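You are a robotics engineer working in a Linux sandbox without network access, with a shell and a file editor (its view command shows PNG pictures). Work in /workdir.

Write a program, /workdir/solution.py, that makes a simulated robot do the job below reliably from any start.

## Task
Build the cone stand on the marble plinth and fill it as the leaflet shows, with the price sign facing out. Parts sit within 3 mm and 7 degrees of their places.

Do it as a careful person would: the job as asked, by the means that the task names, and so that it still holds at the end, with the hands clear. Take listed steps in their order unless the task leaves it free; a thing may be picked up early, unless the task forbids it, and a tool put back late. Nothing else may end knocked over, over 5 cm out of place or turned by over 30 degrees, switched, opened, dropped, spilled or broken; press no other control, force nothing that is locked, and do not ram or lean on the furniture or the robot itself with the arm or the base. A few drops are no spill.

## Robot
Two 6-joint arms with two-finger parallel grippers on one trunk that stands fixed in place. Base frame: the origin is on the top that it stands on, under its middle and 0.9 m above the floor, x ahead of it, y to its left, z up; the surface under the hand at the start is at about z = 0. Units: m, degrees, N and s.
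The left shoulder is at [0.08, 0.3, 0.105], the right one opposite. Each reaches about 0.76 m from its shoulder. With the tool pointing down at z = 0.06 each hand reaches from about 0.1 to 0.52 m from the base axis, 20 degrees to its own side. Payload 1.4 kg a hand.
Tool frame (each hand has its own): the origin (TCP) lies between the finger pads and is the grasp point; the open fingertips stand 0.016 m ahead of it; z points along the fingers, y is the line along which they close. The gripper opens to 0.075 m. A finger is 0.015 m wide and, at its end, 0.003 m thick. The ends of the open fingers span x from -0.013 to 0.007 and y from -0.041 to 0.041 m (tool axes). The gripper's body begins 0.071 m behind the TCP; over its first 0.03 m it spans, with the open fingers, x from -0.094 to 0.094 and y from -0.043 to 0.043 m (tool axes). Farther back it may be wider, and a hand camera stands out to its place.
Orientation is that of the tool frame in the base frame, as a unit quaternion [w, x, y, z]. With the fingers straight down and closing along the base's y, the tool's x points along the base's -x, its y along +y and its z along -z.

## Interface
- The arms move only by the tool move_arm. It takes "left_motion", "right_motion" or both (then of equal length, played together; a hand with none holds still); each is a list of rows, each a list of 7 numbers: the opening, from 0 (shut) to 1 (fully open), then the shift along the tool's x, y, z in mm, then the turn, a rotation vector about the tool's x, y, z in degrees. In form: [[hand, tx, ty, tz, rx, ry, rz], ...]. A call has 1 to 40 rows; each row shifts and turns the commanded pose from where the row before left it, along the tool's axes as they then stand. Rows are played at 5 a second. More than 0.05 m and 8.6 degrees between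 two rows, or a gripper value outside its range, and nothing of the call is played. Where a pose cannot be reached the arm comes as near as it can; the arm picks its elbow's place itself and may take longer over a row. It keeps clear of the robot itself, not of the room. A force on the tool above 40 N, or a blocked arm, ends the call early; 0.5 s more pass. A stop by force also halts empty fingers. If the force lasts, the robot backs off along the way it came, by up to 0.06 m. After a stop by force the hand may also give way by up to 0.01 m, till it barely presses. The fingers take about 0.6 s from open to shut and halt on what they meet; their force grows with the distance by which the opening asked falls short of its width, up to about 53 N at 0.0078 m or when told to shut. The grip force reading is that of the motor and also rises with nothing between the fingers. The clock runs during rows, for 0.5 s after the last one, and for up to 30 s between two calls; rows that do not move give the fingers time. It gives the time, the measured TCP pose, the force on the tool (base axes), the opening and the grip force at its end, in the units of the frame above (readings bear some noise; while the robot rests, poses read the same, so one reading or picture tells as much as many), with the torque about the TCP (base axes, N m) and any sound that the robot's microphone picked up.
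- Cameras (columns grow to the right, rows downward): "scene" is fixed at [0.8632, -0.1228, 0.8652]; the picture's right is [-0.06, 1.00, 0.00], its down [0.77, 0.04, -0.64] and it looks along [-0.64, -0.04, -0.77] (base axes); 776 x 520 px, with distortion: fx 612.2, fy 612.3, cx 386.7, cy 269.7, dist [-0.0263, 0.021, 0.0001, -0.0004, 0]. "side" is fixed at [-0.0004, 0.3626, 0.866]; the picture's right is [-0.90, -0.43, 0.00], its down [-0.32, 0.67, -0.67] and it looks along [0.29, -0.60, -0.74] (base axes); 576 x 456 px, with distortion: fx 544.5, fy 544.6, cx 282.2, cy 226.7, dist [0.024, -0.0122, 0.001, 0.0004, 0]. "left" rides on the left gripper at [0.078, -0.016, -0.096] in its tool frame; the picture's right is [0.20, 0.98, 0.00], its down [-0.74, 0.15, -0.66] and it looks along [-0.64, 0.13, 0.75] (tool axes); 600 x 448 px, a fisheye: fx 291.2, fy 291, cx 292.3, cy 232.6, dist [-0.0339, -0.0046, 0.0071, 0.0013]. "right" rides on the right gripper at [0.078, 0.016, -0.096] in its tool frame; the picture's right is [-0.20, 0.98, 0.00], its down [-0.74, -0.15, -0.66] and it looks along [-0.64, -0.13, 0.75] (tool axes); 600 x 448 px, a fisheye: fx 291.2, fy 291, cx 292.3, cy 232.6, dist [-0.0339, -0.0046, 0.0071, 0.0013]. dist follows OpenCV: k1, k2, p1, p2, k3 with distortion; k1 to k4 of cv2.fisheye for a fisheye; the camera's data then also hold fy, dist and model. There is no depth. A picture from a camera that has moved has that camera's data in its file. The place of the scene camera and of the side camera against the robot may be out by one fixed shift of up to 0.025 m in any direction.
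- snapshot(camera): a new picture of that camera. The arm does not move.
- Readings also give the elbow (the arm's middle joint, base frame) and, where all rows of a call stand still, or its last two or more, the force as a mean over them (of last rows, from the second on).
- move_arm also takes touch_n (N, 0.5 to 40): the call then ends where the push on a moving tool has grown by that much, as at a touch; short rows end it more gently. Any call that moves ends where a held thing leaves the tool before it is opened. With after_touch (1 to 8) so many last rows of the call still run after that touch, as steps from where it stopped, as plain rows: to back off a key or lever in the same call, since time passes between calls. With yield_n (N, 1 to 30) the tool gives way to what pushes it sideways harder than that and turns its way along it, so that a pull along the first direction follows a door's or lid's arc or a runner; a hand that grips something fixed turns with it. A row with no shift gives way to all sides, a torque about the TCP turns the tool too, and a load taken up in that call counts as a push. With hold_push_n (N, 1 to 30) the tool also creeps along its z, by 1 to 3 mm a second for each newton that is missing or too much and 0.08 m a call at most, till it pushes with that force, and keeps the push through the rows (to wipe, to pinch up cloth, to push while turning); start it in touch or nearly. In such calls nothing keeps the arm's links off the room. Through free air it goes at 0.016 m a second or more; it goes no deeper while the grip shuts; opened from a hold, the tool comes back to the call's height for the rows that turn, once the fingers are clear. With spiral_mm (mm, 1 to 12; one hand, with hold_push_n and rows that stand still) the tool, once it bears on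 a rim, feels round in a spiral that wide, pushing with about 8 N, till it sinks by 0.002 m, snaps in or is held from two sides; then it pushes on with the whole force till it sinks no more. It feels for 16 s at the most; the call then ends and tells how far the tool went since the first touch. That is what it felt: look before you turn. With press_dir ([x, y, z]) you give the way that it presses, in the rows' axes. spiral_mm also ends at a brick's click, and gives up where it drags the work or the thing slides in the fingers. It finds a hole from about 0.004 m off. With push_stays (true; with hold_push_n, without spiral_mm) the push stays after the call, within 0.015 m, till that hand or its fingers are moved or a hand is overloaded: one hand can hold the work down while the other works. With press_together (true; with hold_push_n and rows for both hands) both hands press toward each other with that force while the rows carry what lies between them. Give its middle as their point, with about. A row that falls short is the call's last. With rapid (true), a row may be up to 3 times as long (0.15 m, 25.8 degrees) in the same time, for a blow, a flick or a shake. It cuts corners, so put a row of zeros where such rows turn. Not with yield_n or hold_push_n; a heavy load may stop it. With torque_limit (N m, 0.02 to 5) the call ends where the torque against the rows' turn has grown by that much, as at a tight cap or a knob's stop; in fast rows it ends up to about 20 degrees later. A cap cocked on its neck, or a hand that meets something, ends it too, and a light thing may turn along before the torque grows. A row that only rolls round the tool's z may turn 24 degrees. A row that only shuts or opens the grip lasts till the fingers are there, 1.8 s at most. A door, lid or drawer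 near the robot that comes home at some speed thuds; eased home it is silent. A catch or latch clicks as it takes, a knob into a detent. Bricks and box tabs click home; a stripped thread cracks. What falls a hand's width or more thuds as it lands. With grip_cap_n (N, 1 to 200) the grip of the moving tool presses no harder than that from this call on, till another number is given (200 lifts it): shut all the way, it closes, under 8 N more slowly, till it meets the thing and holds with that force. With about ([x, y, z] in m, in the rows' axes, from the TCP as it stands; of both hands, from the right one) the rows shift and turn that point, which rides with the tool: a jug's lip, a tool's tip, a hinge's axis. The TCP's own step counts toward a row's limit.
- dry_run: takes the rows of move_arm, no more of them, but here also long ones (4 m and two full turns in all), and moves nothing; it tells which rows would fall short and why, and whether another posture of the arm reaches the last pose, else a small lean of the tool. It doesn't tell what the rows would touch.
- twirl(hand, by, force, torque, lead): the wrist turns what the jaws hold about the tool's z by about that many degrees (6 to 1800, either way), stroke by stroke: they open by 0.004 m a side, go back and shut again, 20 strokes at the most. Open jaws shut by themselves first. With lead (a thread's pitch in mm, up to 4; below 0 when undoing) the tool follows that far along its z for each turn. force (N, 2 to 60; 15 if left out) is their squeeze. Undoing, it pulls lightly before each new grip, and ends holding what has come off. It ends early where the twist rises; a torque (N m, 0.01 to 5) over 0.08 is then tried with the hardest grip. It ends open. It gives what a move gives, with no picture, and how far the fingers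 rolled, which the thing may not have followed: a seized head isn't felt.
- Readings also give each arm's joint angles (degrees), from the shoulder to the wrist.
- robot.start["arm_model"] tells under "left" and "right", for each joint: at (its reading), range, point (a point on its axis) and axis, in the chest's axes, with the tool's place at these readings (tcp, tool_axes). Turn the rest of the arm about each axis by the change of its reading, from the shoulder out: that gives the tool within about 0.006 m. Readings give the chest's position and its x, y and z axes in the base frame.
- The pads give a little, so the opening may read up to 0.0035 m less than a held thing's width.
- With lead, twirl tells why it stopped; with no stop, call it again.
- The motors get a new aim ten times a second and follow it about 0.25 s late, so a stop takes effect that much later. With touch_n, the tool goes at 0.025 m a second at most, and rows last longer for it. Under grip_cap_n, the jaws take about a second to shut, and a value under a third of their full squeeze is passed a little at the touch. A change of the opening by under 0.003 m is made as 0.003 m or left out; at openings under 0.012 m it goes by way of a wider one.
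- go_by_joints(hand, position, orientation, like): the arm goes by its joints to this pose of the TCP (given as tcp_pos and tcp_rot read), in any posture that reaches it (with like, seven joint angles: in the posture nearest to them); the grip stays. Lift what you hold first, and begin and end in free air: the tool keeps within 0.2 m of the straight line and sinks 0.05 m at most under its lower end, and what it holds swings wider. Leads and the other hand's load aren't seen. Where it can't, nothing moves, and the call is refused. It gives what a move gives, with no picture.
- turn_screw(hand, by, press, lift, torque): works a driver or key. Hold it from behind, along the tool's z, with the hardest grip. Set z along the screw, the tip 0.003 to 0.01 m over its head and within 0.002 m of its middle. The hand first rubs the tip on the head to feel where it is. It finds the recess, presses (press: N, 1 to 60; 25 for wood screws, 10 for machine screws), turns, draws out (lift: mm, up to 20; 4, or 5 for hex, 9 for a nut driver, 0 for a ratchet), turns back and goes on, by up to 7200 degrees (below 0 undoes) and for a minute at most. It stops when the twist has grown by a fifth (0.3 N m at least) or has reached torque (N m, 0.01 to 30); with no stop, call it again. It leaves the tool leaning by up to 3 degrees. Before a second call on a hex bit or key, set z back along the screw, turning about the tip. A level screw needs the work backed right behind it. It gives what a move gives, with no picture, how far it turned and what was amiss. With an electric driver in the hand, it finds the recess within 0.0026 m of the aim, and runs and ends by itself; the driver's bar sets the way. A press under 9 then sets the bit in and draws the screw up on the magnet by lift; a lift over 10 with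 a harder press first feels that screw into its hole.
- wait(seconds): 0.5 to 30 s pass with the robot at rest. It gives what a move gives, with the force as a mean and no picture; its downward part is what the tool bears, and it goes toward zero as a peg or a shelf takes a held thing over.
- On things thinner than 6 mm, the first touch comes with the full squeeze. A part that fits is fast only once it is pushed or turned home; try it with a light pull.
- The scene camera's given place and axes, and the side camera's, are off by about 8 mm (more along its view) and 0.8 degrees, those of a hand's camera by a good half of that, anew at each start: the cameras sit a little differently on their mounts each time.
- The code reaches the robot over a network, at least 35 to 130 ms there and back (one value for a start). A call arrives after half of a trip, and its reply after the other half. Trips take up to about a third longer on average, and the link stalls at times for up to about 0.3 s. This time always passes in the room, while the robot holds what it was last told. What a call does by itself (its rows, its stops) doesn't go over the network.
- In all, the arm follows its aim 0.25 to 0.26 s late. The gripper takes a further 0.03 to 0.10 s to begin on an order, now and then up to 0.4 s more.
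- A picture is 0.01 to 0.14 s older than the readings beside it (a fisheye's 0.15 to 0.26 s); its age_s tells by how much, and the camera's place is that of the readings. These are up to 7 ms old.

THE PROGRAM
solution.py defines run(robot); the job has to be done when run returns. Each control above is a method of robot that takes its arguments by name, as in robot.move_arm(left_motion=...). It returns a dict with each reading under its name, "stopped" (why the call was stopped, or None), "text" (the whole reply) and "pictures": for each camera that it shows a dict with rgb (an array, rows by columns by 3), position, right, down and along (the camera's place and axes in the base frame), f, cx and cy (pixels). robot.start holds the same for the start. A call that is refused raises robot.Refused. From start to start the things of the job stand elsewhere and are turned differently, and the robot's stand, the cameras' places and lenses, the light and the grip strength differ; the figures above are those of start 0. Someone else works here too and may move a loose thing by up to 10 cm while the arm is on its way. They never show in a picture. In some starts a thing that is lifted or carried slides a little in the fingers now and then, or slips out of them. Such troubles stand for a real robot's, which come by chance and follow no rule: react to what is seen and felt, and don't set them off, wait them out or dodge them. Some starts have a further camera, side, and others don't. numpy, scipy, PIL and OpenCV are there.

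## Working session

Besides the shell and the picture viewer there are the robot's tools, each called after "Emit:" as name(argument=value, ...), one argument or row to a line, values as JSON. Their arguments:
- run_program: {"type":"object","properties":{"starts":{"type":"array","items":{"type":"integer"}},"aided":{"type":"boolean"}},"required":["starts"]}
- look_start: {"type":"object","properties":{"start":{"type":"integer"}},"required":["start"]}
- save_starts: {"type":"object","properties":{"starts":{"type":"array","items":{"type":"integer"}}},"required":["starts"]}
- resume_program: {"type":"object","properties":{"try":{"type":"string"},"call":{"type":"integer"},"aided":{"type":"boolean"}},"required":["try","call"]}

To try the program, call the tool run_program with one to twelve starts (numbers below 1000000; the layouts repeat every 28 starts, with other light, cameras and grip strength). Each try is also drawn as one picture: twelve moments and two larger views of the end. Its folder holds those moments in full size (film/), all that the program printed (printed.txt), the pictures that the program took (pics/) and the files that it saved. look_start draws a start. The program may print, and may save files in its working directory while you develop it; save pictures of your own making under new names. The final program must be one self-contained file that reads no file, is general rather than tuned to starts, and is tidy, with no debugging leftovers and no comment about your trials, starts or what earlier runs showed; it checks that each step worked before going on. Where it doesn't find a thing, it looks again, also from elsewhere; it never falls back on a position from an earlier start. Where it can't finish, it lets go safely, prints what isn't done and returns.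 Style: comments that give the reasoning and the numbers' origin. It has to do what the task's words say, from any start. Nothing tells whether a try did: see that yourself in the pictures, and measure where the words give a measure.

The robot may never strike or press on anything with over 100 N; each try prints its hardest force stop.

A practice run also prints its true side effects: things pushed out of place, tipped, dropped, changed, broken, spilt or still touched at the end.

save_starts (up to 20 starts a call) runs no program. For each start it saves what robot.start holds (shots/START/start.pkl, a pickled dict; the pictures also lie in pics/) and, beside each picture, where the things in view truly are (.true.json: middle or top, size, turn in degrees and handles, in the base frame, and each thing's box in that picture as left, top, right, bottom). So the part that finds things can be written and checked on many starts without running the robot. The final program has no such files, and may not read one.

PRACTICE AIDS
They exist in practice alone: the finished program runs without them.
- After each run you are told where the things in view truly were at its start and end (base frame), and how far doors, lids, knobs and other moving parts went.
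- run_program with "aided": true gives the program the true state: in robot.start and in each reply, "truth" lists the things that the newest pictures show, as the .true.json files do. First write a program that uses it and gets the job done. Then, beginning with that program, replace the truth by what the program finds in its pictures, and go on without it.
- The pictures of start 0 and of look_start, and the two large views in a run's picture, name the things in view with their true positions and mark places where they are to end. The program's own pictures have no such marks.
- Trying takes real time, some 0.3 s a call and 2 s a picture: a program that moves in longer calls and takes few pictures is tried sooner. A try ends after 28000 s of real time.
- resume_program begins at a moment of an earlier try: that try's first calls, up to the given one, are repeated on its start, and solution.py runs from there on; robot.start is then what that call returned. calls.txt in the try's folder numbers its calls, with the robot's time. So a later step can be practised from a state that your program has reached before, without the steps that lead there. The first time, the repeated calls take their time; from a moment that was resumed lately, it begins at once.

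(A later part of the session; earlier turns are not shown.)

Emit:
run_program(
  starts=[3360,3361,3362,3363,3364,3365,3366,3367,3368,3369,3370,3371],
)

```text
start 3360: the program ran to its end; ended at 1040 s after 354 calls; force stops 0; side effects: none; picture: runs/020_start3360/film.png
truly, at the start (base frame, m): marble plinth middle [0.265, -0.119, 0.011], turned -13.0 degrees; pink upright middle [0.203, -0.527, 0.054], turned -2.0 degrees; pink upright middle [0.293, -0.531, 0.054], turned -2.0 degrees; white holed shelf middle [0.288, -0.41, 0.028], turned -3.0 degrees; price sign middle [0.383, -0.535, 0.036], turned -93.0 degrees; red snack cone middle [0.357, 0.244, 0.027], turned -139.0 degrees; yellow snack cone middle [0.322, 0.045, 0.027], turned 119.0 degrees; green snack cone middle [0.478, 0.083, 0.027], turned -173.0 degrees; water bottle cap middle [0.382, 0.312, 0.007], turned -90.0 degrees; wooden cone board middle [0.447, 0.159, 0.03], turned -92.0 degrees; wooden parts board middle [0.286, -0.46, 0.012], turned -92.0 degrees; water bottle middle [0.678, 0.204, 0.106], turned -98.0 degrees; purple mug middle [0.622, -0.598, 0.046], turned -33.0 degrees
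truly, at the end (base frame, m): marble plinth middle [0.265, -0.119, 0.011], turned -13.0 degrees; pink upright middle [0.38, -0.132, 0.052], turned 77.0 degrees; pink upright middle [0.156, -0.079, 0.052], turned 77.0 degrees; white holed shelf middle [0.268, -0.105, 0.082], turned -13.0 degrees; price sign middle [0.256, -0.158, 0.034], turned -14.0 degrees; red snack cone middle [0.202, -0.091, 0.075], turned 131.0 degrees; yellow snack cone middle [0.269, -0.105, 0.075], turned -13.0 degrees; green snack cone middle [0.335, -0.12, 0.075], turned 121.0 degrees; wooden parts board middle [0.286, -0.46, 0.012], turned -92.0 degrees; water bottle cap middle [0.382, 0.312, 0.007], turned -90.0 degrees
no good grasp brings the red cone on
The stand is built and filled.

start 3361: the program ran to its end; ended at 1241 s after 401 calls; force stops 0; side effects: none; picture: runs/020_start3361/film.png
truly, at the start (base frame, m): marble plinth middle [0.283, -0.149, 0.011], turned -95.0 degrees; pink upright middle [0.195, -0.51, 0.054], turned -2.0 degrees; pink upright middle [0.285, -0.513, 0.054], turned -2.0 degrees; white holed shelf middle [0.279, -0.392, 0.028], turned -2.0 degrees; price sign middle [0.375, -0.516, 0.036], turned -92.0 degrees; red snack cone middle [0.436, 0.051, 0.027], turned 43.0 degrees; yellow snack cone middle [0.36, 0.276, 0.027], turned 67.0 degrees; green snack cone middle [0.293, 0.049, 0.027], turned 80.0 degrees; water bottle cap middle [0.382, 0.312, 0.007], turned -90.0 degrees; leaflet middle [0.52, -0.225, 0.133], turned -92.0 degrees; wooden cone board middle [0.386, 0.154, 0.03], turned -92.0 degrees; wooden parts board middle [0.277, -0.443, 0.012], turned -92.0 degrees; water bottle middle [0.678, 0.204,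 0.106], turned -98.0 degrees; purple mug middle [0.634, -0.544, 0.046], turned -17.0 degrees; zested lime middle [0.73, -0.36, 0.027], turned -159.0 degrees; small black dish middle [0.755, -0.375, 0.015], turned -90.0 degrees
truly, at the end (base frame, m): marble plinth middle [0.346, -0.146, 0.011], turned -93.0 degrees; pink upright middle [0.355, -0.261, 0.052], turned -2.0 degrees; pink upright middle [0.365, -0.031, 0.052], turned -2.0 degrees; white holed shelf middle [0.36, -0.146, 0.082], turned 88.0 degrees; price sign middle [0.306, -0.144, 0.034], turned -93.0 degrees; red snack cone middle [0.363, -0.079, 0.075], turned 57.0 degrees; yellow snack cone middle [0.358, -0.147, 0.075], turned 73.0 degrees; green snack cone middle [0.356, -0.215, 0.075], turned 102.0 degrees; wooden parts board middle [0.277, -0.443, 0.012], turned -92.0 degrees
the green cone slipped out of the fingers
The stand is built and filled.

start 3362: the program ran to its end; ended at 1180 s after 387 calls; force stops 0; side effects: none; picture: runs/020_start3362/film.png
truly, at the start (base frame, m): marble plinth middle [0.27, 0.027, 0.011], turned -178.0 degrees; pink upright middle [0.207, -0.3, 0.054], turned -2.0 degrees; pink upright middle [0.297, -0.303, 0.054], turned -2.0 degrees; white holed shelf middle [0.292, -0.183, 0.028], turned -2.0 degrees; price sign middle [0.387, -0.307, 0.036], turned -92.0 degrees; red snack cone middle [0.567, 0.35, 0.067], turned -168.0 degrees; yellow snack cone middle [0.355, 0.488, 0.027], turned -146.0 degrees; green snack cone middle [0.374, 0.267, 0.027], turned -150.0 degrees; wooden cone board middle [0.401, 0.36, 0.03], turned -85.0 degrees; wooden parts board middle [0.289, -0.233, 0.012], turned -92.0 degrees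; purple mug middle [0.587, -0.429, 0.046], turned 13.0 degrees; water bottle cap middle [0.374, 0.517, 0.007], turned -85.0 degrees; water bottle middle [0.671, 0.433, 0.106], turned -93.0 degrees; leaflet middle [0.534, -0.017, 0.133], turned -92.0 degrees; zested lime middle [0.73, -0.16, 0.027], turned -159.0 degrees; small black dish middle [0.755, -0.175, 0.015], turned -90.0 degrees
truly, at the end (base frame, m): marble plinth middle [0.27, 0.027, 0.011], turned -178.0 degrees; pink upright middle [0.386, 0.017, 0.052], turned 92.0 degrees; pink upright middle [0.155, 0.009, 0.052], turned 92.0 degrees; white holed shelf middle [0.27, 0.013, 0.082], turned 2.0 degrees; price sign middle [0.269, 0.067, 0.034], turned -178.0 degrees; red snack cone middle [0.337, 0.016, 0.075], turned 131.0 degrees; yellow snack cone middle [0.271, 0.012, 0.075], turned 71.0 degrees; green snack cone middle [0.202, 0.012, 0.075], turned 77.0 degrees; water bottle cap middle [0.376, 0.517, 0.007], turned -86.0 degrees; wooden cone board middle [0.401, 0.36, 0.03], turned -85.0 degrees
truly, parts that move: gas lighter trigger slides from 0 (shut) to 6 (open) mm: -0 at the start, -0 to -0 on the way, -0 at the end
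The stand is built and filled.

start 3363: the program ran to its end; ended at 1320 s after 474 calls; force stops 0; side effects: none; picture: runs/020_start3363/film.png
truly, at the start (base frame, m): marble plinth middle [0.274, -0.114, 0.011], turned -155.0 degrees; pink upright middle [0.238, -0.496, 0.054], turned -1.0 degrees; pink upright middle [0.328, -0.498, 0.054], turned -1.0 degrees; white holed shelf middle [0.32, -0.378, 0.028], turned -1.0 degrees; price sign middle [0.418, -0.499, 0.036], turned -91.0 degrees; red snack cone middle [0.474, 0.098, 0.027], turned 50.0 degrees; yellow snack cone middle [0.56, 0.205, 0.067], turned -66.0 degrees; green snack cone middle [0.407, 0.235, 0.027], turned 101.0 degrees; water bottle cap middle [0.382, 0.312, 0.007], turned -90.0 degrees; wooden cone board middle [0.403, 0.155, 0.03], turned -90.0 degrees; wooden parts board middle [0.319, -0.428, 0.012], turned -91.0 degrees; water bottle middle [0.678, 0.204, 0.106], turned -98.0 degrees
truly, at the end (base frame, m): marble plinth middle [0.274, -0.114, 0.011], turned -155.0 degrees; pink upright middle [0.176, -0.177, 0.052], turned 115.0 degrees; pink upright middle [0.384, -0.078, 0.052], turned 115.0 degrees; white holed shelf middle [0.28, -0.127, 0.082], turned 25.0 degrees; price sign middle [0.256, -0.078, 0.034], turned -155.0 degrees; red snack cone middle [0.34, -0.098, 0.075], turned -19.0 degrees; yellow snack cone middle [0.28, -0.126, 0.075], turned -171.0 degrees; green snack cone middle [0.219, -0.157, 0.075], turned 40.0 degrees; wooden parts board middle [0.319, -0.428, 0.012], turned -91.0 degrees; water bottle cap middle [0.382, 0.312, 0.007], turned -90.0 degrees
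no good grasp brings the green cone on
the right arm cannot reach where it should go
The stand is built and filled.

start 3364: the program ran to its end; ended at 1301 s after 406 calls; force stops 0; side effects: none; picture: runs/020_start3364/film.png
truly, at the start (base frame, m): marble plinth middle [0.264, -0.202, 0.011], turned -56.0 degrees; pink upright middle [0.245, -0.615, 0.054], turned 7.0 degrees; pink upright middle [0.334, -0.605, 0.054], turned 7.0 degrees; white holed shelf middle [0.311, -0.487, 0.028], turned 7.0 degrees; price sign middle [0.423, -0.594, 0.036], turned -83.0 degrees; red snack cone middle [0.51, -0.017, 0.027], turned 111.0 degrees; yellow snack cone middle [0.402, 0.06, 0.027], turned 81.0 degrees; green snack cone middle [0.396, 0.231, 0.027], turned -88.0 degrees; water bottle cap middle [0.382, 0.263, 0.007], turned -90.0 degrees; leaflet middle [0.525, -0.285, 0.133], turned -83.0 degrees; wooden cone board middle [0.42, 0.101, 0.03], turned -89.0 degrees; wooden parts board middle [0.316, -0.537, 0.012], turned -83.0 degrees; water bottle middle [0.678, 0.154, 0.106], turned -98.0 degrees; zested lime middle [0.73, -0.41, 0.027], turned -159.0 degrees; small black dish middle [0.755, -0.425, 0.015], turned -90.0 degrees; empty flavouring bottle middle [0.776, -0.402, 0.029], turned -90.0 degrees
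truly, at the end (base frame, m): marble plinth middle [0.264, -0.202, 0.011], turned -56.0 degrees; pink upright middle [0.34, -0.29, 0.052], turned 34.0 degrees; pink upright middle [0.211, -0.099, 0.052], turned 34.0 degrees; white holed shelf middle [0.275, -0.195, 0.082], turned -56.0 degrees; price sign middle [0.231, -0.225, 0.034], turned -56.0 degrees; red snack cone middle [0.237, -0.139, 0.075], turned 64.0 degrees; yellow snack cone middle [0.276, -0.195, 0.075], turned 153.0 degrees; green snack cone middle [0.314, -0.251, 0.075], turned -143.0 degrees; wooden parts board middle [0.316, -0.537, 0.012], turned -83.0 degrees
The stand is built and filled.

start 3365: the program ran to its end; ended at 1378 s after 462 calls; force stops 0; side effects: none; picture: runs/020_start3365/film.png
truly, at the start (base frame, m): marble plinth middle [0.211, -0.15, 0.011], turned -94.0 degrees; pink upright middle [0.191, -0.521, 0.054], turned -4.0 degrees; pink upright middle [0.281, -0.527, 0.054], turned -4.0 degrees; white holed shelf middle [0.28, -0.406, 0.028], turned -4.0 degrees; price sign middle [0.371, -0.533, 0.036], turned -94.0 degrees; red snack cone middle [0.279, 0.099, 0.027], turned 88.0 degrees; yellow snack cone middle [0.353, 0.229, 0.027], turned -95.0 degrees; green snack cone middle [0.471, 0.052, 0.027], turned -166.0 degrees; water bottle cap middle [0.382, 0.312, 0.007], turned -90.0 degrees; leaflet middle [0.527, -0.248, 0.133], turned -94.0 degrees; wooden cone board middle [0.393, 0.14, 0.03], turned -89.0 degrees; wooden parts board middle [0.276, -0.456, 0.012], turned -94.0 degrees; water bottle middle [0.678, 0.204, 0.106], turned -98.0 degrees; zested lime middle [0.73, -0.36, 0.027], turned -159.0 degrees; small black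 dish middle [0.755, -0.375, 0.015], turned -90.0 degrees; purple mug middle [0.661, -0.579, 0.046], turned 18.0 degrees
truly, at the end (base frame, m): marble plinth middle [0.211, -0.15, 0.011], turned -94.0 degrees; pink upright middle [0.218, -0.266, 0.052], turned -4.0 degrees; pink upright middle [0.234, -0.037, 0.052], turned -4.0 degrees; white holed shelf middle [0.226, -0.151, 0.082], turned 86.0 degrees; price sign middle [0.172, -0.147, 0.034], turned -94.0 degrees; red snack cone middle [0.232, -0.084, 0.075], turned -64.0 degrees; yellow snack cone middle [0.227, -0.151, 0.075], turned -76.0 degrees; green snack cone middle [0.222, -0.219, 0.075], turned 115.0 degrees; wooden parts board middle [0.276, -0.456, 0.012], turned -94.0 degrees; water bottle cap middle [0.382, 0.312, 0.007], turned -90.0 degrees
The stand is built and filled.

start 3366: the program ran to its end; ended at 1268 s after 442 calls; force stops 0; side effects: none; picture: runs/020_start3366/film.png
truly, at the start (base frame, m): marble plinth middle [0.269, -0.114, 0.011], turned 169.0 degrees; pink upright middle [0.205, -0.54, 0.054], turned -3.0 degrees; pink upright middle [0.295, -0.545, 0.054], turned -3.0 degrees; white holed shelf middle [0.292, -0.425, 0.028], turned -3.0 degrees; price sign middle [0.384, -0.55, 0.036], turned -93.0 degrees; red snack cone middle [0.354, 0.048, 0.027], turned 64.0 degrees; yellow snack cone middle [0.468, 0.297, 0.023], turned -23.0 degrees; green snack cone middle [0.421, 0.274, 0.027], turned -33.0 degrees; water bottle cap middle [0.382, 0.312, 0.007], turned -90.0 degrees; leaflet middle [0.537, -0.263, 0.133], turned -93.0 degrees; wooden cone board middle [0.412, 0.142, 0.03], turned -94.0 degrees; wooden parts board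 middle [0.288, -0.475, 0.012], turned -93.0 degrees; water bottle middle [0.678, 0.204, 0.106], turned -98.0 degrees; purple mug middle [0.588, -0.612, 0.046], turned -25.0 degrees; small black dish middle [0.755, -0.375, 0.015], turned -90.0 degrees; empty flavouring bottle middle [0.776, -0.352, 0.029], turned -90.0 degrees
truly, at the end (base frame, m): marble plinth middle [0.269, -0.114, 0.011], turned 169.0 degrees; pink upright middle [0.153, -0.106, 0.052], turned 79.0 degrees; pink upright middle [0.379, -0.15, 0.052], turned 79.0 degrees; white holed shelf middle [0.267, -0.128, 0.082], turned -11.0 degrees; price sign middle [0.277, -0.075, 0.034], turned 169.0 degrees; red snack cone middle [0.332, -0.141, 0.075], turned 171.0 degrees; yellow snack cone middle [0.267, -0.129, 0.075], turned 155.0 degrees; green snack cone middle [0.2, -0.115, 0.075], turned -41.0 degrees; wooden parts board middle [0.288, -0.475, 0.012], turned -93.0 degrees
the second upright has not stayed in its place
The stand is built and filled.

start 3367: the program ran to its end; ended at 1262 s after 429 calls; force stops 0; side effects: none; picture: runs/020_start3367/film.png
truly, at the start (base frame, m): marble plinth middle [0.231, 0.047, 0.011], turned -133.0 degrees; pink upright middle [0.196, -0.348, 0.054], turned 1.0 degrees; pink upright middle [0.286, -0.346, 0.054], turned 1.0 degrees; white holed shelf middle [0.274, -0.226, 0.028], turned 1.0 degrees; price sign middle [0.376, -0.344, 0.036], turned -89.0 degrees; red snack cone middle [0.422, 0.475, 0.027], turned 59.0 degrees; yellow snack cone middle [0.475, 0.252, 0.027], turned 143.0 degrees; green snack cone middle [0.389, 0.277, 0.027], turned 22.0 degrees; wooden cone board middle [0.411, 0.348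, 0.03], turned -96.0 degrees; wooden parts board middle [0.275, -0.276, 0.012], turned -89.0 degrees; water bottle cap middle [0.382, 0.512, 0.007], turned -90.0 degrees; leaflet middle [0.506, -0.046, 0.133], turned -89.0 degrees; purple mug middle [0.692, -0.352, 0.046], turned -13.0 degrees; water bottle middle [0.678, 0.404, 0.106], turned -98.0 degrees; zested lime middle [0.73, -0.16, 0.027], turned -159.0 degrees; small black dish middle [0.755, -0.175, 0.015], turned -90.0 degrees
truly, at the end (base frame, m): marble plinth middle [0.231, 0.047, 0.011], turned -133.0 degrees; pink upright middle [0.163, -0.047, 0.052], turned -43.0 degrees; pink upright middle [0.32, 0.122, 0.052], turned 137.0 degrees; white holed shelf middle [0.241, 0.037, 0.082], turned 47.0 degrees; price sign middle [0.202, 0.075, 0.034], turned -134.0 degrees; red snack cone middle [0.288, 0.086, 0.075], turned -77.0 degrees; yellow snack cone middle [0.241, 0.037, 0.075], turned -12.0 degrees; green snack cone middle [0.195, -0.013, 0.075], turned 17.0 degrees; water bottle cap middle [0.382, 0.512, 0.007], turned -90.0 degrees; wooden cone board middle [0.411, 0.348, 0.03], turned -96.0 degrees; wooden parts board middle [0.275, -0.276, 0.012], turned -89.0 degrees
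the green cone slipped out of the fingers
The stand is built and filled.

start 3368: the program ran to its end; ended at 1223 s after 387 calls; force stops 0; side effects: none; picture: runs/020_start3368/film.png
truly, at the start (base frame, m): marble plinth middle [0.253, 0.062, 0.011], turned -163.0 degrees; pink upright middle [0.233, -0.315, 0.054], turned 0.0 degrees; pink upright middle [0.323, -0.315, 0.054], turned 0.0 degrees; white holed shelf middle [0.313, -0.195, 0.028], turned 0.0 degrees; price sign middle [0.413, -0.315, 0.036], turned -90.0 degrees; red snack cone middle [0.361, 0.276, 0.027], turned -45.0 degrees; yellow snack cone middle [0.568, 0.371, 0.067], turned -151.0 degrees; green snack cone middle [0.571, 0.306, 0.023], turned -104.0 degrees; wooden cone board middle [0.403, 0.355, 0.03], turned -90.0 degrees; wooden parts board middle [0.313, -0.245, 0.012], turned -90.0 degrees; water bottle cap middle [0.382, 0.512, 0.007], turned -90.0 degrees; water bottle middle [0.678, 0.404, 0.106], turned -98.0 degrees; leaflet middle [0.549, -0.02, 0.133], turned -90.0 degrees; purple mug middle [0.705, -0.39, 0.046], turned 13.0 degrees; small black dish middle [0.755, -0.175, 0.015], turned -90.0 degrees; empty flavouring bottle middle [0.776, -0.152, 0.029], turned -90.0 degrees
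truly, at the end (base frame, m): marble plinth middle [0.253, 0.062, 0.011], turned -163.0 degrees; pink upright middle [0.366, 0.083, 0.052], turned 108.0 degrees; pink upright middle [0.147, 0.013, 0.052], turned 107.0 degrees; white holed shelf middle [0.256, 0.048, 0.082], turned 18.0 degrees; price sign middle [0.24, 0.1, 0.034], turned -163.0 degrees; red snack cone middle [0.322, 0.068, 0.075], turned 17.0 degrees; yellow snack cone middle [0.256, 0.049, 0.075], turned 86.0 degrees; green snack cone middle [0.192, 0.029, 0.075], turned -42.0 degrees; water bottle cap middle [0.382, 0.512, 0.007], turned -90.0 degrees; wooden cone board middle [0.403, 0.355, 0.03], turned -90.0 degrees
The stand is built and filled.

start 3369: the program ran to its end; ended at 1209 s after 431 calls; force stops 0; side effects: none; picture: runs/020_start3369/film.png
truly, at the start (base frame, m): marble plinth middle [0.27, -0.095, 0.011], turned 169.0 degrees; pink upright middle [0.212, -0.545, 0.054], turned -2.0 degrees; pink upright middle [0.302, -0.548, 0.054], turned -2.0 degrees; white holed shelf middle [0.297, -0.428, 0.028], turned -2.0 degrees; price sign middle [0.392, -0.552, 0.036], turned -92.0 degrees; red snack cone middle [0.294, 0.069, 0.027], turned -128.0 degrees; yellow snack cone middle [0.49, 0.032, 0.027], turned 177.0 degrees; green snack cone middle [0.41, 0.255, 0.027], turned 71.0 degrees; water bottle cap middle [0.382, 0.312, 0.007], turned -90.0 degrees; wooden cone board middle [0.384, 0.148, 0.03], turned -95.0 degrees; wooden parts board middle [0.295, -0.478, 0.012], turned -92.0 degrees; water bottle middle [0.678, 0.204, 0.106], turned -98.0 degrees; purple mug middle [0.637, -0.622, 0.046], turned -4.0 degrees
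truly, at the end (base frame, m): marble plinth middle [0.27, -0.095, 0.011], turned 169.0 degrees; pink upright middle [0.154, -0.087, 0.052], turned 79.0 degrees; pink upright middle [0.38, -0.13, 0.052], turned 79.0 degrees; white holed shelf middle [0.267, -0.108, 0.082], turned -11.0 degrees; price sign middle [0.277, -0.056, 0.034], turned 169.0 degrees; red snack cone middle [0.334, -0.122, 0.075], turned 170.0 degrees; yellow snack cone middle [0.267, -0.109, 0.075], turned 49.0 degrees; green snack cone middle [0.2, -0.097, 0.075], turned 35.0 degrees; wooden parts board middle [0.295, -0.478, 0.012], turned -92.0 degrees; water bottle cap middle [0.382, 0.312, 0.007], turned -90.0 degrees
truly, parts that move: gas lighter trigger slides from 0 (shut) to 6 (open) mm: -0 at the start, -0 to -0 on the way, -0 at the end
The stand is built and filled.

start 3370: the program ran to its end; ended at 1183 s after 427 calls; force stops 0; side effects: none; picture: runs/020_start3370/film.png
truly, at the start (base frame, m): marble plinth middle [0.248, -0.112, 0.011], turned -151.0 degrees; pink upright middle [0.217, -0.57, 0.054], turned -1.0 degrees; pink upright middle [0.307, -0.571, 0.054], turned -1.0 degrees; white holed shelf middle [0.299, -0.451, 0.028], turned -1.0 degrees; price sign middle [0.397, -0.572, 0.036], turned -91.0 degrees; red snack cone middle [0.549, 0.199, 0.067], turned 158.0 degrees; yellow snack cone middle [0.357, 0.095, 0.027], turned 97.0 degrees; green snack cone middle [0.423, 0.006, 0.024], turned -44.0 degrees; water bottle cap middle [0.382, 0.312, 0.007], turned -90.0 degrees; leaflet middle [0.536, -0.278, 0.133], turned -90.0 degrees; wooden cone board middle [0.403, 0.155, 0.03], turned -90.0 degrees; wooden parts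 board middle [0.298, -0.501, 0.012], turned -90.0 degrees; water bottle middle [0.678, 0.204, 0.106], turned -98.0 degrees; zested lime middle [0.73, -0.36, 0.027], turned -159.0 degrees; small black dish middle [0.755, -0.375, 0.015], turned -90.0 degrees; empty flavouring bottle middle [0.776, -0.352, 0.029], turned -90.0 degrees
truly, at the end (base frame, m): marble plinth middle [0.255, -0.191, 0.011], turned -151.0 degrees; pink upright middle [0.161, -0.259, 0.052], turned 119.0 degrees; pink upright middle [0.363, -0.148, 0.052], turned -61.0 degrees; white holed shelf middle [0.262, -0.203, 0.082], turned 29.0 degrees; price sign middle [0.236, -0.156, 0.034], turned -152.0 degrees; red snack cone middle [0.322, -0.17, 0.075], turned 135.0 degrees; yellow snack cone middle [0.261, -0.204, 0.075], turned 1.0 degrees; green snack cone middle [0.202, -0.236, 0.075], turned -76.0 degrees; wooden parts board middle [0.298, -0.501, 0.012], turned -90.0 degrees; water bottle cap middle [0.382, 0.312, 0.007], turned -90.0 degrees
The stand is built and filled.

start 3371: the program ran to its end; ended at 1196 s after 373 calls; force stops 0; side effects: none; picture: runs/020_start3371/film.png
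truly, at the start (base frame, m): marble plinth middle [0.216, -0.12, 0.011], turned -1.0 degrees; pink upright middle [0.214, -0.532, 0.054], turned -3.0 degrees; pink upright middle [0.304, -0.537, 0.054], turned -3.0 degrees; white holed shelf middle [0.3, -0.416, 0.028], turned -3.0 degrees; price sign middle [0.394, -0.541, 0.036], turned -93.0 degrees; red snack cone middle [0.26, 0.104, 0.027], turned 27.0 degrees; yellow snack cone middle [0.455, 0.059, 0.027], turned 159.0 degrees; green snack cone middle [0.388, 0.249, 0.027], turned -116.0 degrees; water bottle cap middle [0.382, 0.312, 0.007], turned -90.0 degrees; wooden cone board middle [0.396, 0.15, 0.03], turned -90.0 degrees; wooden parts board middle [0.297, -0.466, 0.012], turned -93.0 degrees; water bottle middle [0.678, 0.204, 0.106], turned -98.0 degrees; purple mug middle [0.589, -0.573, 0.046], turned 4.0 degrees
truly, at the end (base frame, m): marble plinth middle [0.216, -0.12, 0.011], turned -1.0 degrees; pink upright middle [0.101, -0.105, 0.052], turned 89.0 degrees; pink upright middle [0.331, -0.108, 0.052], turned 89.0 degrees; white holed shelf middle [0.217, -0.106, 0.082], turned -1.0 degrees; price sign middle [0.216, -0.16, 0.034], turned -1.0 degrees; red snack cone middle [0.148, -0.106, 0.075], turned 132.0 degrees; yellow snack cone middle [0.215, -0.107, 0.075], turned 11.0 degrees; green snack cone middle [0.285, -0.107, 0.075], turned -86.0 degrees; wooden parts board middle [0.297, -0.466, 0.012], turned -93.0 degrees; water bottle cap middle [0.382, 0.312, 0.007], turned -90.0 degrees
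truly, parts that move: gas lighter trigger slides from 0 (shut) to 6 (open) mm: -0 at the start, -0 to -0 on the way, -0 at the end
the left hand is held up: out of reach
The stand is built and filled.
```

```bash
cd /workdir && python chk.py <<'EOF'
3360 marble plinth middle [0.265, -0.119, 0.011], turned -13.0 degrees; pink upright middle [0.38, -0.132, 0.052], turned 77.0 degrees; pink upright middle [0.156, -0.079, 0.052], turned 77.0 degrees; white holed shelf middle [0.268, -0.105, 0.082], turned -13.0 degrees; price sign middle [0.256, -0.158, 0.034], turned -14.0 degrees; red snack cone middle [0.202, -0.091, 0.075], turned 131.0 degrees; yellow snack cone middle [0.269, -0.105, 0.075], turned -13.0 degrees; green snack cone middle [0.335, -0.12, 0.075], turned 121.0 degrees
3361 marble plinth middle [0.346, -0.146, 0.011], turned -93.0 degrees; pink upright middle [0.355, -0.261, 0.052], turned -2.0 degrees; pink upright middle [0.365, -0.031, 0.052], turned -2.0 degrees; white holed shelf middle [0.36, -0.146, 0.082], turned 88.0 degrees; price sign middle [0.306, -0.144, 0.034], turned -93.0 degrees; red snack cone middle [0.363, -0.079, 0.075], turned 57.0 degrees; yellow snack cone middle [0.358, -0.147, 0.075], turned 73.0 degrees; green snack cone middle [0.356, -0.215, 0.075], turned 102.0 degrees
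3362 marble plinth middle [0.27, 0.027, 0.011], turned -178.0 degrees; pink upright middle [0.386, 0.017, 0.052], turned 92.0 degrees; pink upright middle [0.155, 0.009, 0.052], turned 92.0 degrees; white holed shelf middle [0.27, 0.013, 0.082], turned 2.0 degrees; price sign middle [0.269, 0.067, 0.034], turned -178.0 degrees; red snack cone middle [0.337, 0.016, 0.075], turned 131.0 degrees; yellow snack cone middle [0.271, 0.012, 0.075], turned 71.0 degrees; green snack cone middle [0.202, 0.012, 0.075], turned 77.0 degrees
3363 marble plinth middle [0.274, -0.114, 0.011], turned -155.0 degrees; pink upright middle [0.176, -0.177, 0.052], turned 115.0 degrees; pink upright middle [0.384, -0.078, 0.052], turned 115.0 degrees; white holed shelf middle [0.28, -0.127, 0.082], turned 25.0 degrees; price sign middle [0.256, -0.078, 0.034], turned -155.0 degrees; red snack cone middle [0.34, -0.098, 0.075], turned -19.0 degrees; yellow snack cone middle [0.28, -0.126, 0.075], turned -171.0 degrees; green snack cone middle [0.219, -0.157, 0.075], turned 40.0 degrees
3364 marble plinth middle [0.264, -0.202, 0.011], turned -56.0 degrees; pink upright middle [0.34, -0.29, 0.052], turned 34.0 degrees; pink upright middle [0.211, -0.099, 0.052], turned 34.0 degrees; white holed shelf middle [0.275, -0.195, 0.082], turned -56.0 degrees; price sign middle [0.231, -0.225, 0.034], turned -56.0 degrees; red snack cone middle [0.237, -0.139, 0.075], turned 64.0 degrees; yellow snack cone middle [0.276, -0.195, 0.075], turned 153.0 degrees; green snack cone middle [0.314, -0.251, 0.075], turned -143.0 degrees
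3365 marble plinth middle [0.211, -0.15, 0.011], turned -94.0 degrees; pink upright middle [0.218, -0.266, 0.052], turned -4.0 degrees; pink upright middle [0.234, -0.037, 0.052], turned -4.0 degrees; white holed shelf middle [0.226, -0.151, 0.082], turned 86.0 degrees; price sign middle [0.172, -0.147, 0.034], turned -94.0 degrees; red snack cone middle [0.232, -0.084, 0.075], turned -64.0 degrees; yellow snack cone middle [0.227, -0.151, 0.075], turned -76.0 degrees; green snack cone middle [0.222, -0.219, 0.075], turned 115.0 degrees
3366 marble plinth middle [0.269, -0.114, 0.011], turned 169.0 degrees; pink upright middle [0.153, -0.106, 0.052], turned 79.0 degrees; pink upright middle [0.379, -0.15, 0.052], turned 79.0 degrees; white holed shelf middle [0.267, -0.128, 0.082], turned -11.0 degrees; price sign middle [0.277, -0.075, 0.034], turned 169.0 degrees; red snack cone middle [0.332, -0.141, 0.075], turned 171.0 degrees; yellow snack cone middle [0.267, -0.129, 0.075], turned 155.0 degrees; green snack cone middle [0.2, -0.115, 0.075], turned -41.0 degrees
3367 marble plinth middle [0.231, 0.047, 0.011], turned -133.0 degrees; pink upright middle [0.163, -0.047, 0.052], turned -43.0 degrees; pink upright middle [0.32, 0.122, 0.052], turned 137.0 degrees; white holed shelf middle [0.241, 0.037, 0.082], turned 47.0 degrees; price sign middle [0.202, 0.075, 0.034], turned -134.0 degrees; red snack cone middle [0.288, 0.086, 0.075], turned -77.0 degrees; yellow snack cone middle [0.241, 0.037, 0.075], turned -12.0 degrees; green snack cone middle [0.195, -0.013, 0.075], turned 17.0 degrees
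3368 marble plinth middle [0.253, 0.062, 0.011], turned -163.0 degrees; pink upright middle [0.366, 0.083, 0.052], turned 108.0 degrees; pink upright middle [0.147, 0.013, 0.052], turned 107.0 degrees; white holed shelf middle [0.256, 0.048, 0.082], turned 18.0 degrees; price sign middle [0.24, 0.1, 0.034], turned -163.0 degrees; red snack cone middle [0.322, 0.068, 0.075], turned 17.0 degrees; yellow snack cone middle [0.256, 0.049, 0.075], turned 86.0 degrees; green snack cone middle [0.192, 0.029, 0.075], turned -42.0 degrees
3369 marble plinth middle [0.27, -0.095, 0.011], turned 169.0 degrees; pink upright middle [0.154, -0.087, 0.052], turned 79.0 degrees; pink upright middle [0.38, -0.13, 0.052], turned 79.0 degrees; white holed shelf middle [0.267, -0.108, 0.082], turned -11.0 degrees; price sign middle [0.277, -0.056, 0.034], turned 169.0 degrees; red snack cone middle [0.334, -0.122, 0.075], turned 170.0 degrees; yellow snack cone middle [0.267, -0.109, 0.075], turned 49.0 degrees; green snack cone middle [0.2, -0.097, 0.075], turned 35.0 degrees
3370 marble plinth middle [0.255, -0.191, 0.011], turned -151.0 degrees; pink upright middle [0.161, -0.259, 0.052], turned 119.0 degrees; pink upright middle [0.363, -0.148, 0.052], turned -61.0 degrees; white holed shelf middle [0.262, -0.203, 0.082], turned 29.0 degrees; price sign middle [0.236, -0.156, 0.034], turned -152.0 degrees; red snack cone middle [0.322, -0.17, 0.075], turned 135.0 degrees; yellow snack cone middle [0.261, -0.204, 0.075], turned 1.0 degrees; green snack cone middle [0.202, -0.236, 0.075], turned -76.0 degrees
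3371 marble plinth middle [0.216, -0.12, 0.011], turned -1.0 degrees; pink upright middle [0.101, -0.105, 0.052], turned 89.0 degrees; pink upright middle [0.331, -0.108, 0.052], turned 89.0 degrees; white holed shelf middle [0.217, -0.106, 0.082], turned -1.0 degrees; price sign middle [0.216, -0.16, 0.034], turned -1.0 degrees; red snack cone middle [0.148, -0.106, 0.075], turned 132.0 degrees; yellow snack cone middle [0.215, -0.107, 0.075], turned 11.0 degrees; green snack cone middle [0.285, -0.107, 0.075], turned -86.0 degrees
EOF
head -c 1500 runs/020_start3361/calls.txt; echo; grep -il "thud\|stopped" runs/020_*/calls.txt; ls runs/020_start3361/film runs/020_start3361/pics | head -40
```

```text
3360 7 max 1.0 mm 1 deg | pink 0.6 pink 0.4 white 0.4 price 0.2 red 1.0 yello 0.9 green 1.0
3361 7 max 2.0 mm 1 deg | pink 0.6 pink 0.8 white 0.6 price 0.3 red 0.3 yello 2.0 green 1.0
3362 7 max 1.6 mm 0 deg | pink 0.7 pink 0.6 white 0.5 price 0.4 red 1.6 yello 1.1 green 1.3
3363 7 max 1.5 mm 0 deg | pink 0.9 pink 0.9 white 0.4 price 0.8 red 1.5 yello 0.6 green 1.1
3364 7 max 1.2 mm 0 deg | pink 0.7 pink 0.2 white 1.0 price 0.6 red 1.2 yello 0.9 green 0.6
3365 7 max 2.3 mm 0 deg | pink 1.3 pink 1.1 white 1.0 price 0.9 red 2.3 yello 2.0 green 1.9
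3366 7 max 1.4 mm 0 deg | pink 0.6 pink 0.3 white 0.7 price 0.4 red 1.0 yello 1.4 green 0.6
3367 7 max 1.1 mm 1 deg | pink 0.6 pink 0.7 white 0.5 price 0.7 red 1.1 yello 0.5 green 0.8
3368 7 max 1.3 mm 1 deg | pink 0.9 pink 1.3 white 1.3 price 1.1 red 1.0 yello 1.2 green 0.8
3369 7 max 1.0 mm 0 deg | pink 0.6 pink 0.5 white 0.9 price 0.6 red 0.7 yello 0.5 green 1.0
3370 7 max 1.0 mm 1 deg | pink 0.4 pink 0.5 white 0.4 price 0.3 red 0.8 yello 1.0 green 0.2
3371 7 max 1.5 mm 0 deg | pink 0.3 pink 0.8 white 0.9 price 0.5 red 0.7 yello 1.5 green 0.9
1 18.7 s move_arm
2 21.0 s move_arm
3 29.6 s move_arm
4 31.0 s move_arm
5 39.6 s move_arm
6 40.8 s move_arm
7 40.8 s snapshot
8 56.1 s move_arm
9 57.5 s move_arm
10 57.6 s snapshot
11 65.3 s move_arm
12 65.4 s snapshot
13 76.8 s move_arm
14 79.0 s move_arm
15 86.3 s move_arm
16 86.3 s snapshot
17 94.8 s move_arm
18 94.8 s snapshot
19 103.7 s move_arm
20 103.8 s snapshot
21 115.1 s move_arm
22 117.8 s move_arm
23 117.9 s snapshot
24 123.0 s move_arm
25 132.1 s move_arm
26 140.7 s move_arm
27 141.6 s move_arm
28 141.7 s snapshot
29 151.6 s move_arm
30 152.4 s move_arm
31 152.4 s snapshot
32 160.0 s move_arm
33 160.0 s snapshot
34 171.3 s move_arm
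35 174.1 s move_arm
36 174.2 s snapshot
37 185.0 s move_arm
38 185.2 s snapshot
39 195.3 s move_arm
40 203.9 s move_arm
41 207.0 s move_arm
42 207.1 s snapshot
43 217.1 s move_arm
44 223.4 s move_arm
45 223.5 s snapshot
46 232.9 s move_arm
47 238.5 s move_arm
48 247.5 s move_arm
49 252.4 s move_arm
50 252.5 s snapshot
51 261.9 s move_arm
52 262.0 s snapshot
53 271.6 s move_arm
54 271.6 s snapshot
55 281.6 s move_arm
56 288.9 s move_arm
57 289.0 s snapshot
58 299.3 s move_arm
59 301.8 s move_arm
60 301.9 s snapshot
61 309.6 s move_arm
62 309.7 s snapshot
63 319.1 s move_arm
64 319.2 s snapshot
65 330.4 s move_arm
66 336.6 s move_arm
67 336.6 s snapshot
68 339.2 s move_arm
69 347.9 s move_arm
70 348.0 s snapshot
71 350.1 s move_arm
72 350.2 s snapshot
73 352.5 s move_arm
74 352.6 s snapshot
75 354.7 s move_arm
76 357.2 s move_arm
77 357.
runs/020_start3361/film:
00_0s.png
01_65s.png
02_104s.png
03_160s.png
04_238s.png
05_310s.png
06_432s.png
07_533s.png
08_738s.png
09_996s.png
10_1112s.png
11_1241s.png

runs/020_start3361/pics:
000_left.json
000_left.png
000_right.json
000_right.png
000_scene.json
000_scene.png
000_side.json
000_side.png
010_scene.json
010_scene.png
014_left.json
014_left.png
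017_left.json
017_left.png
023_right.json
023_right.png
026_right.json
026_right.png
029_right.json
029_right.png
033_right.json
033_right.png
041_left.json
041_left.png
045_left.json
```

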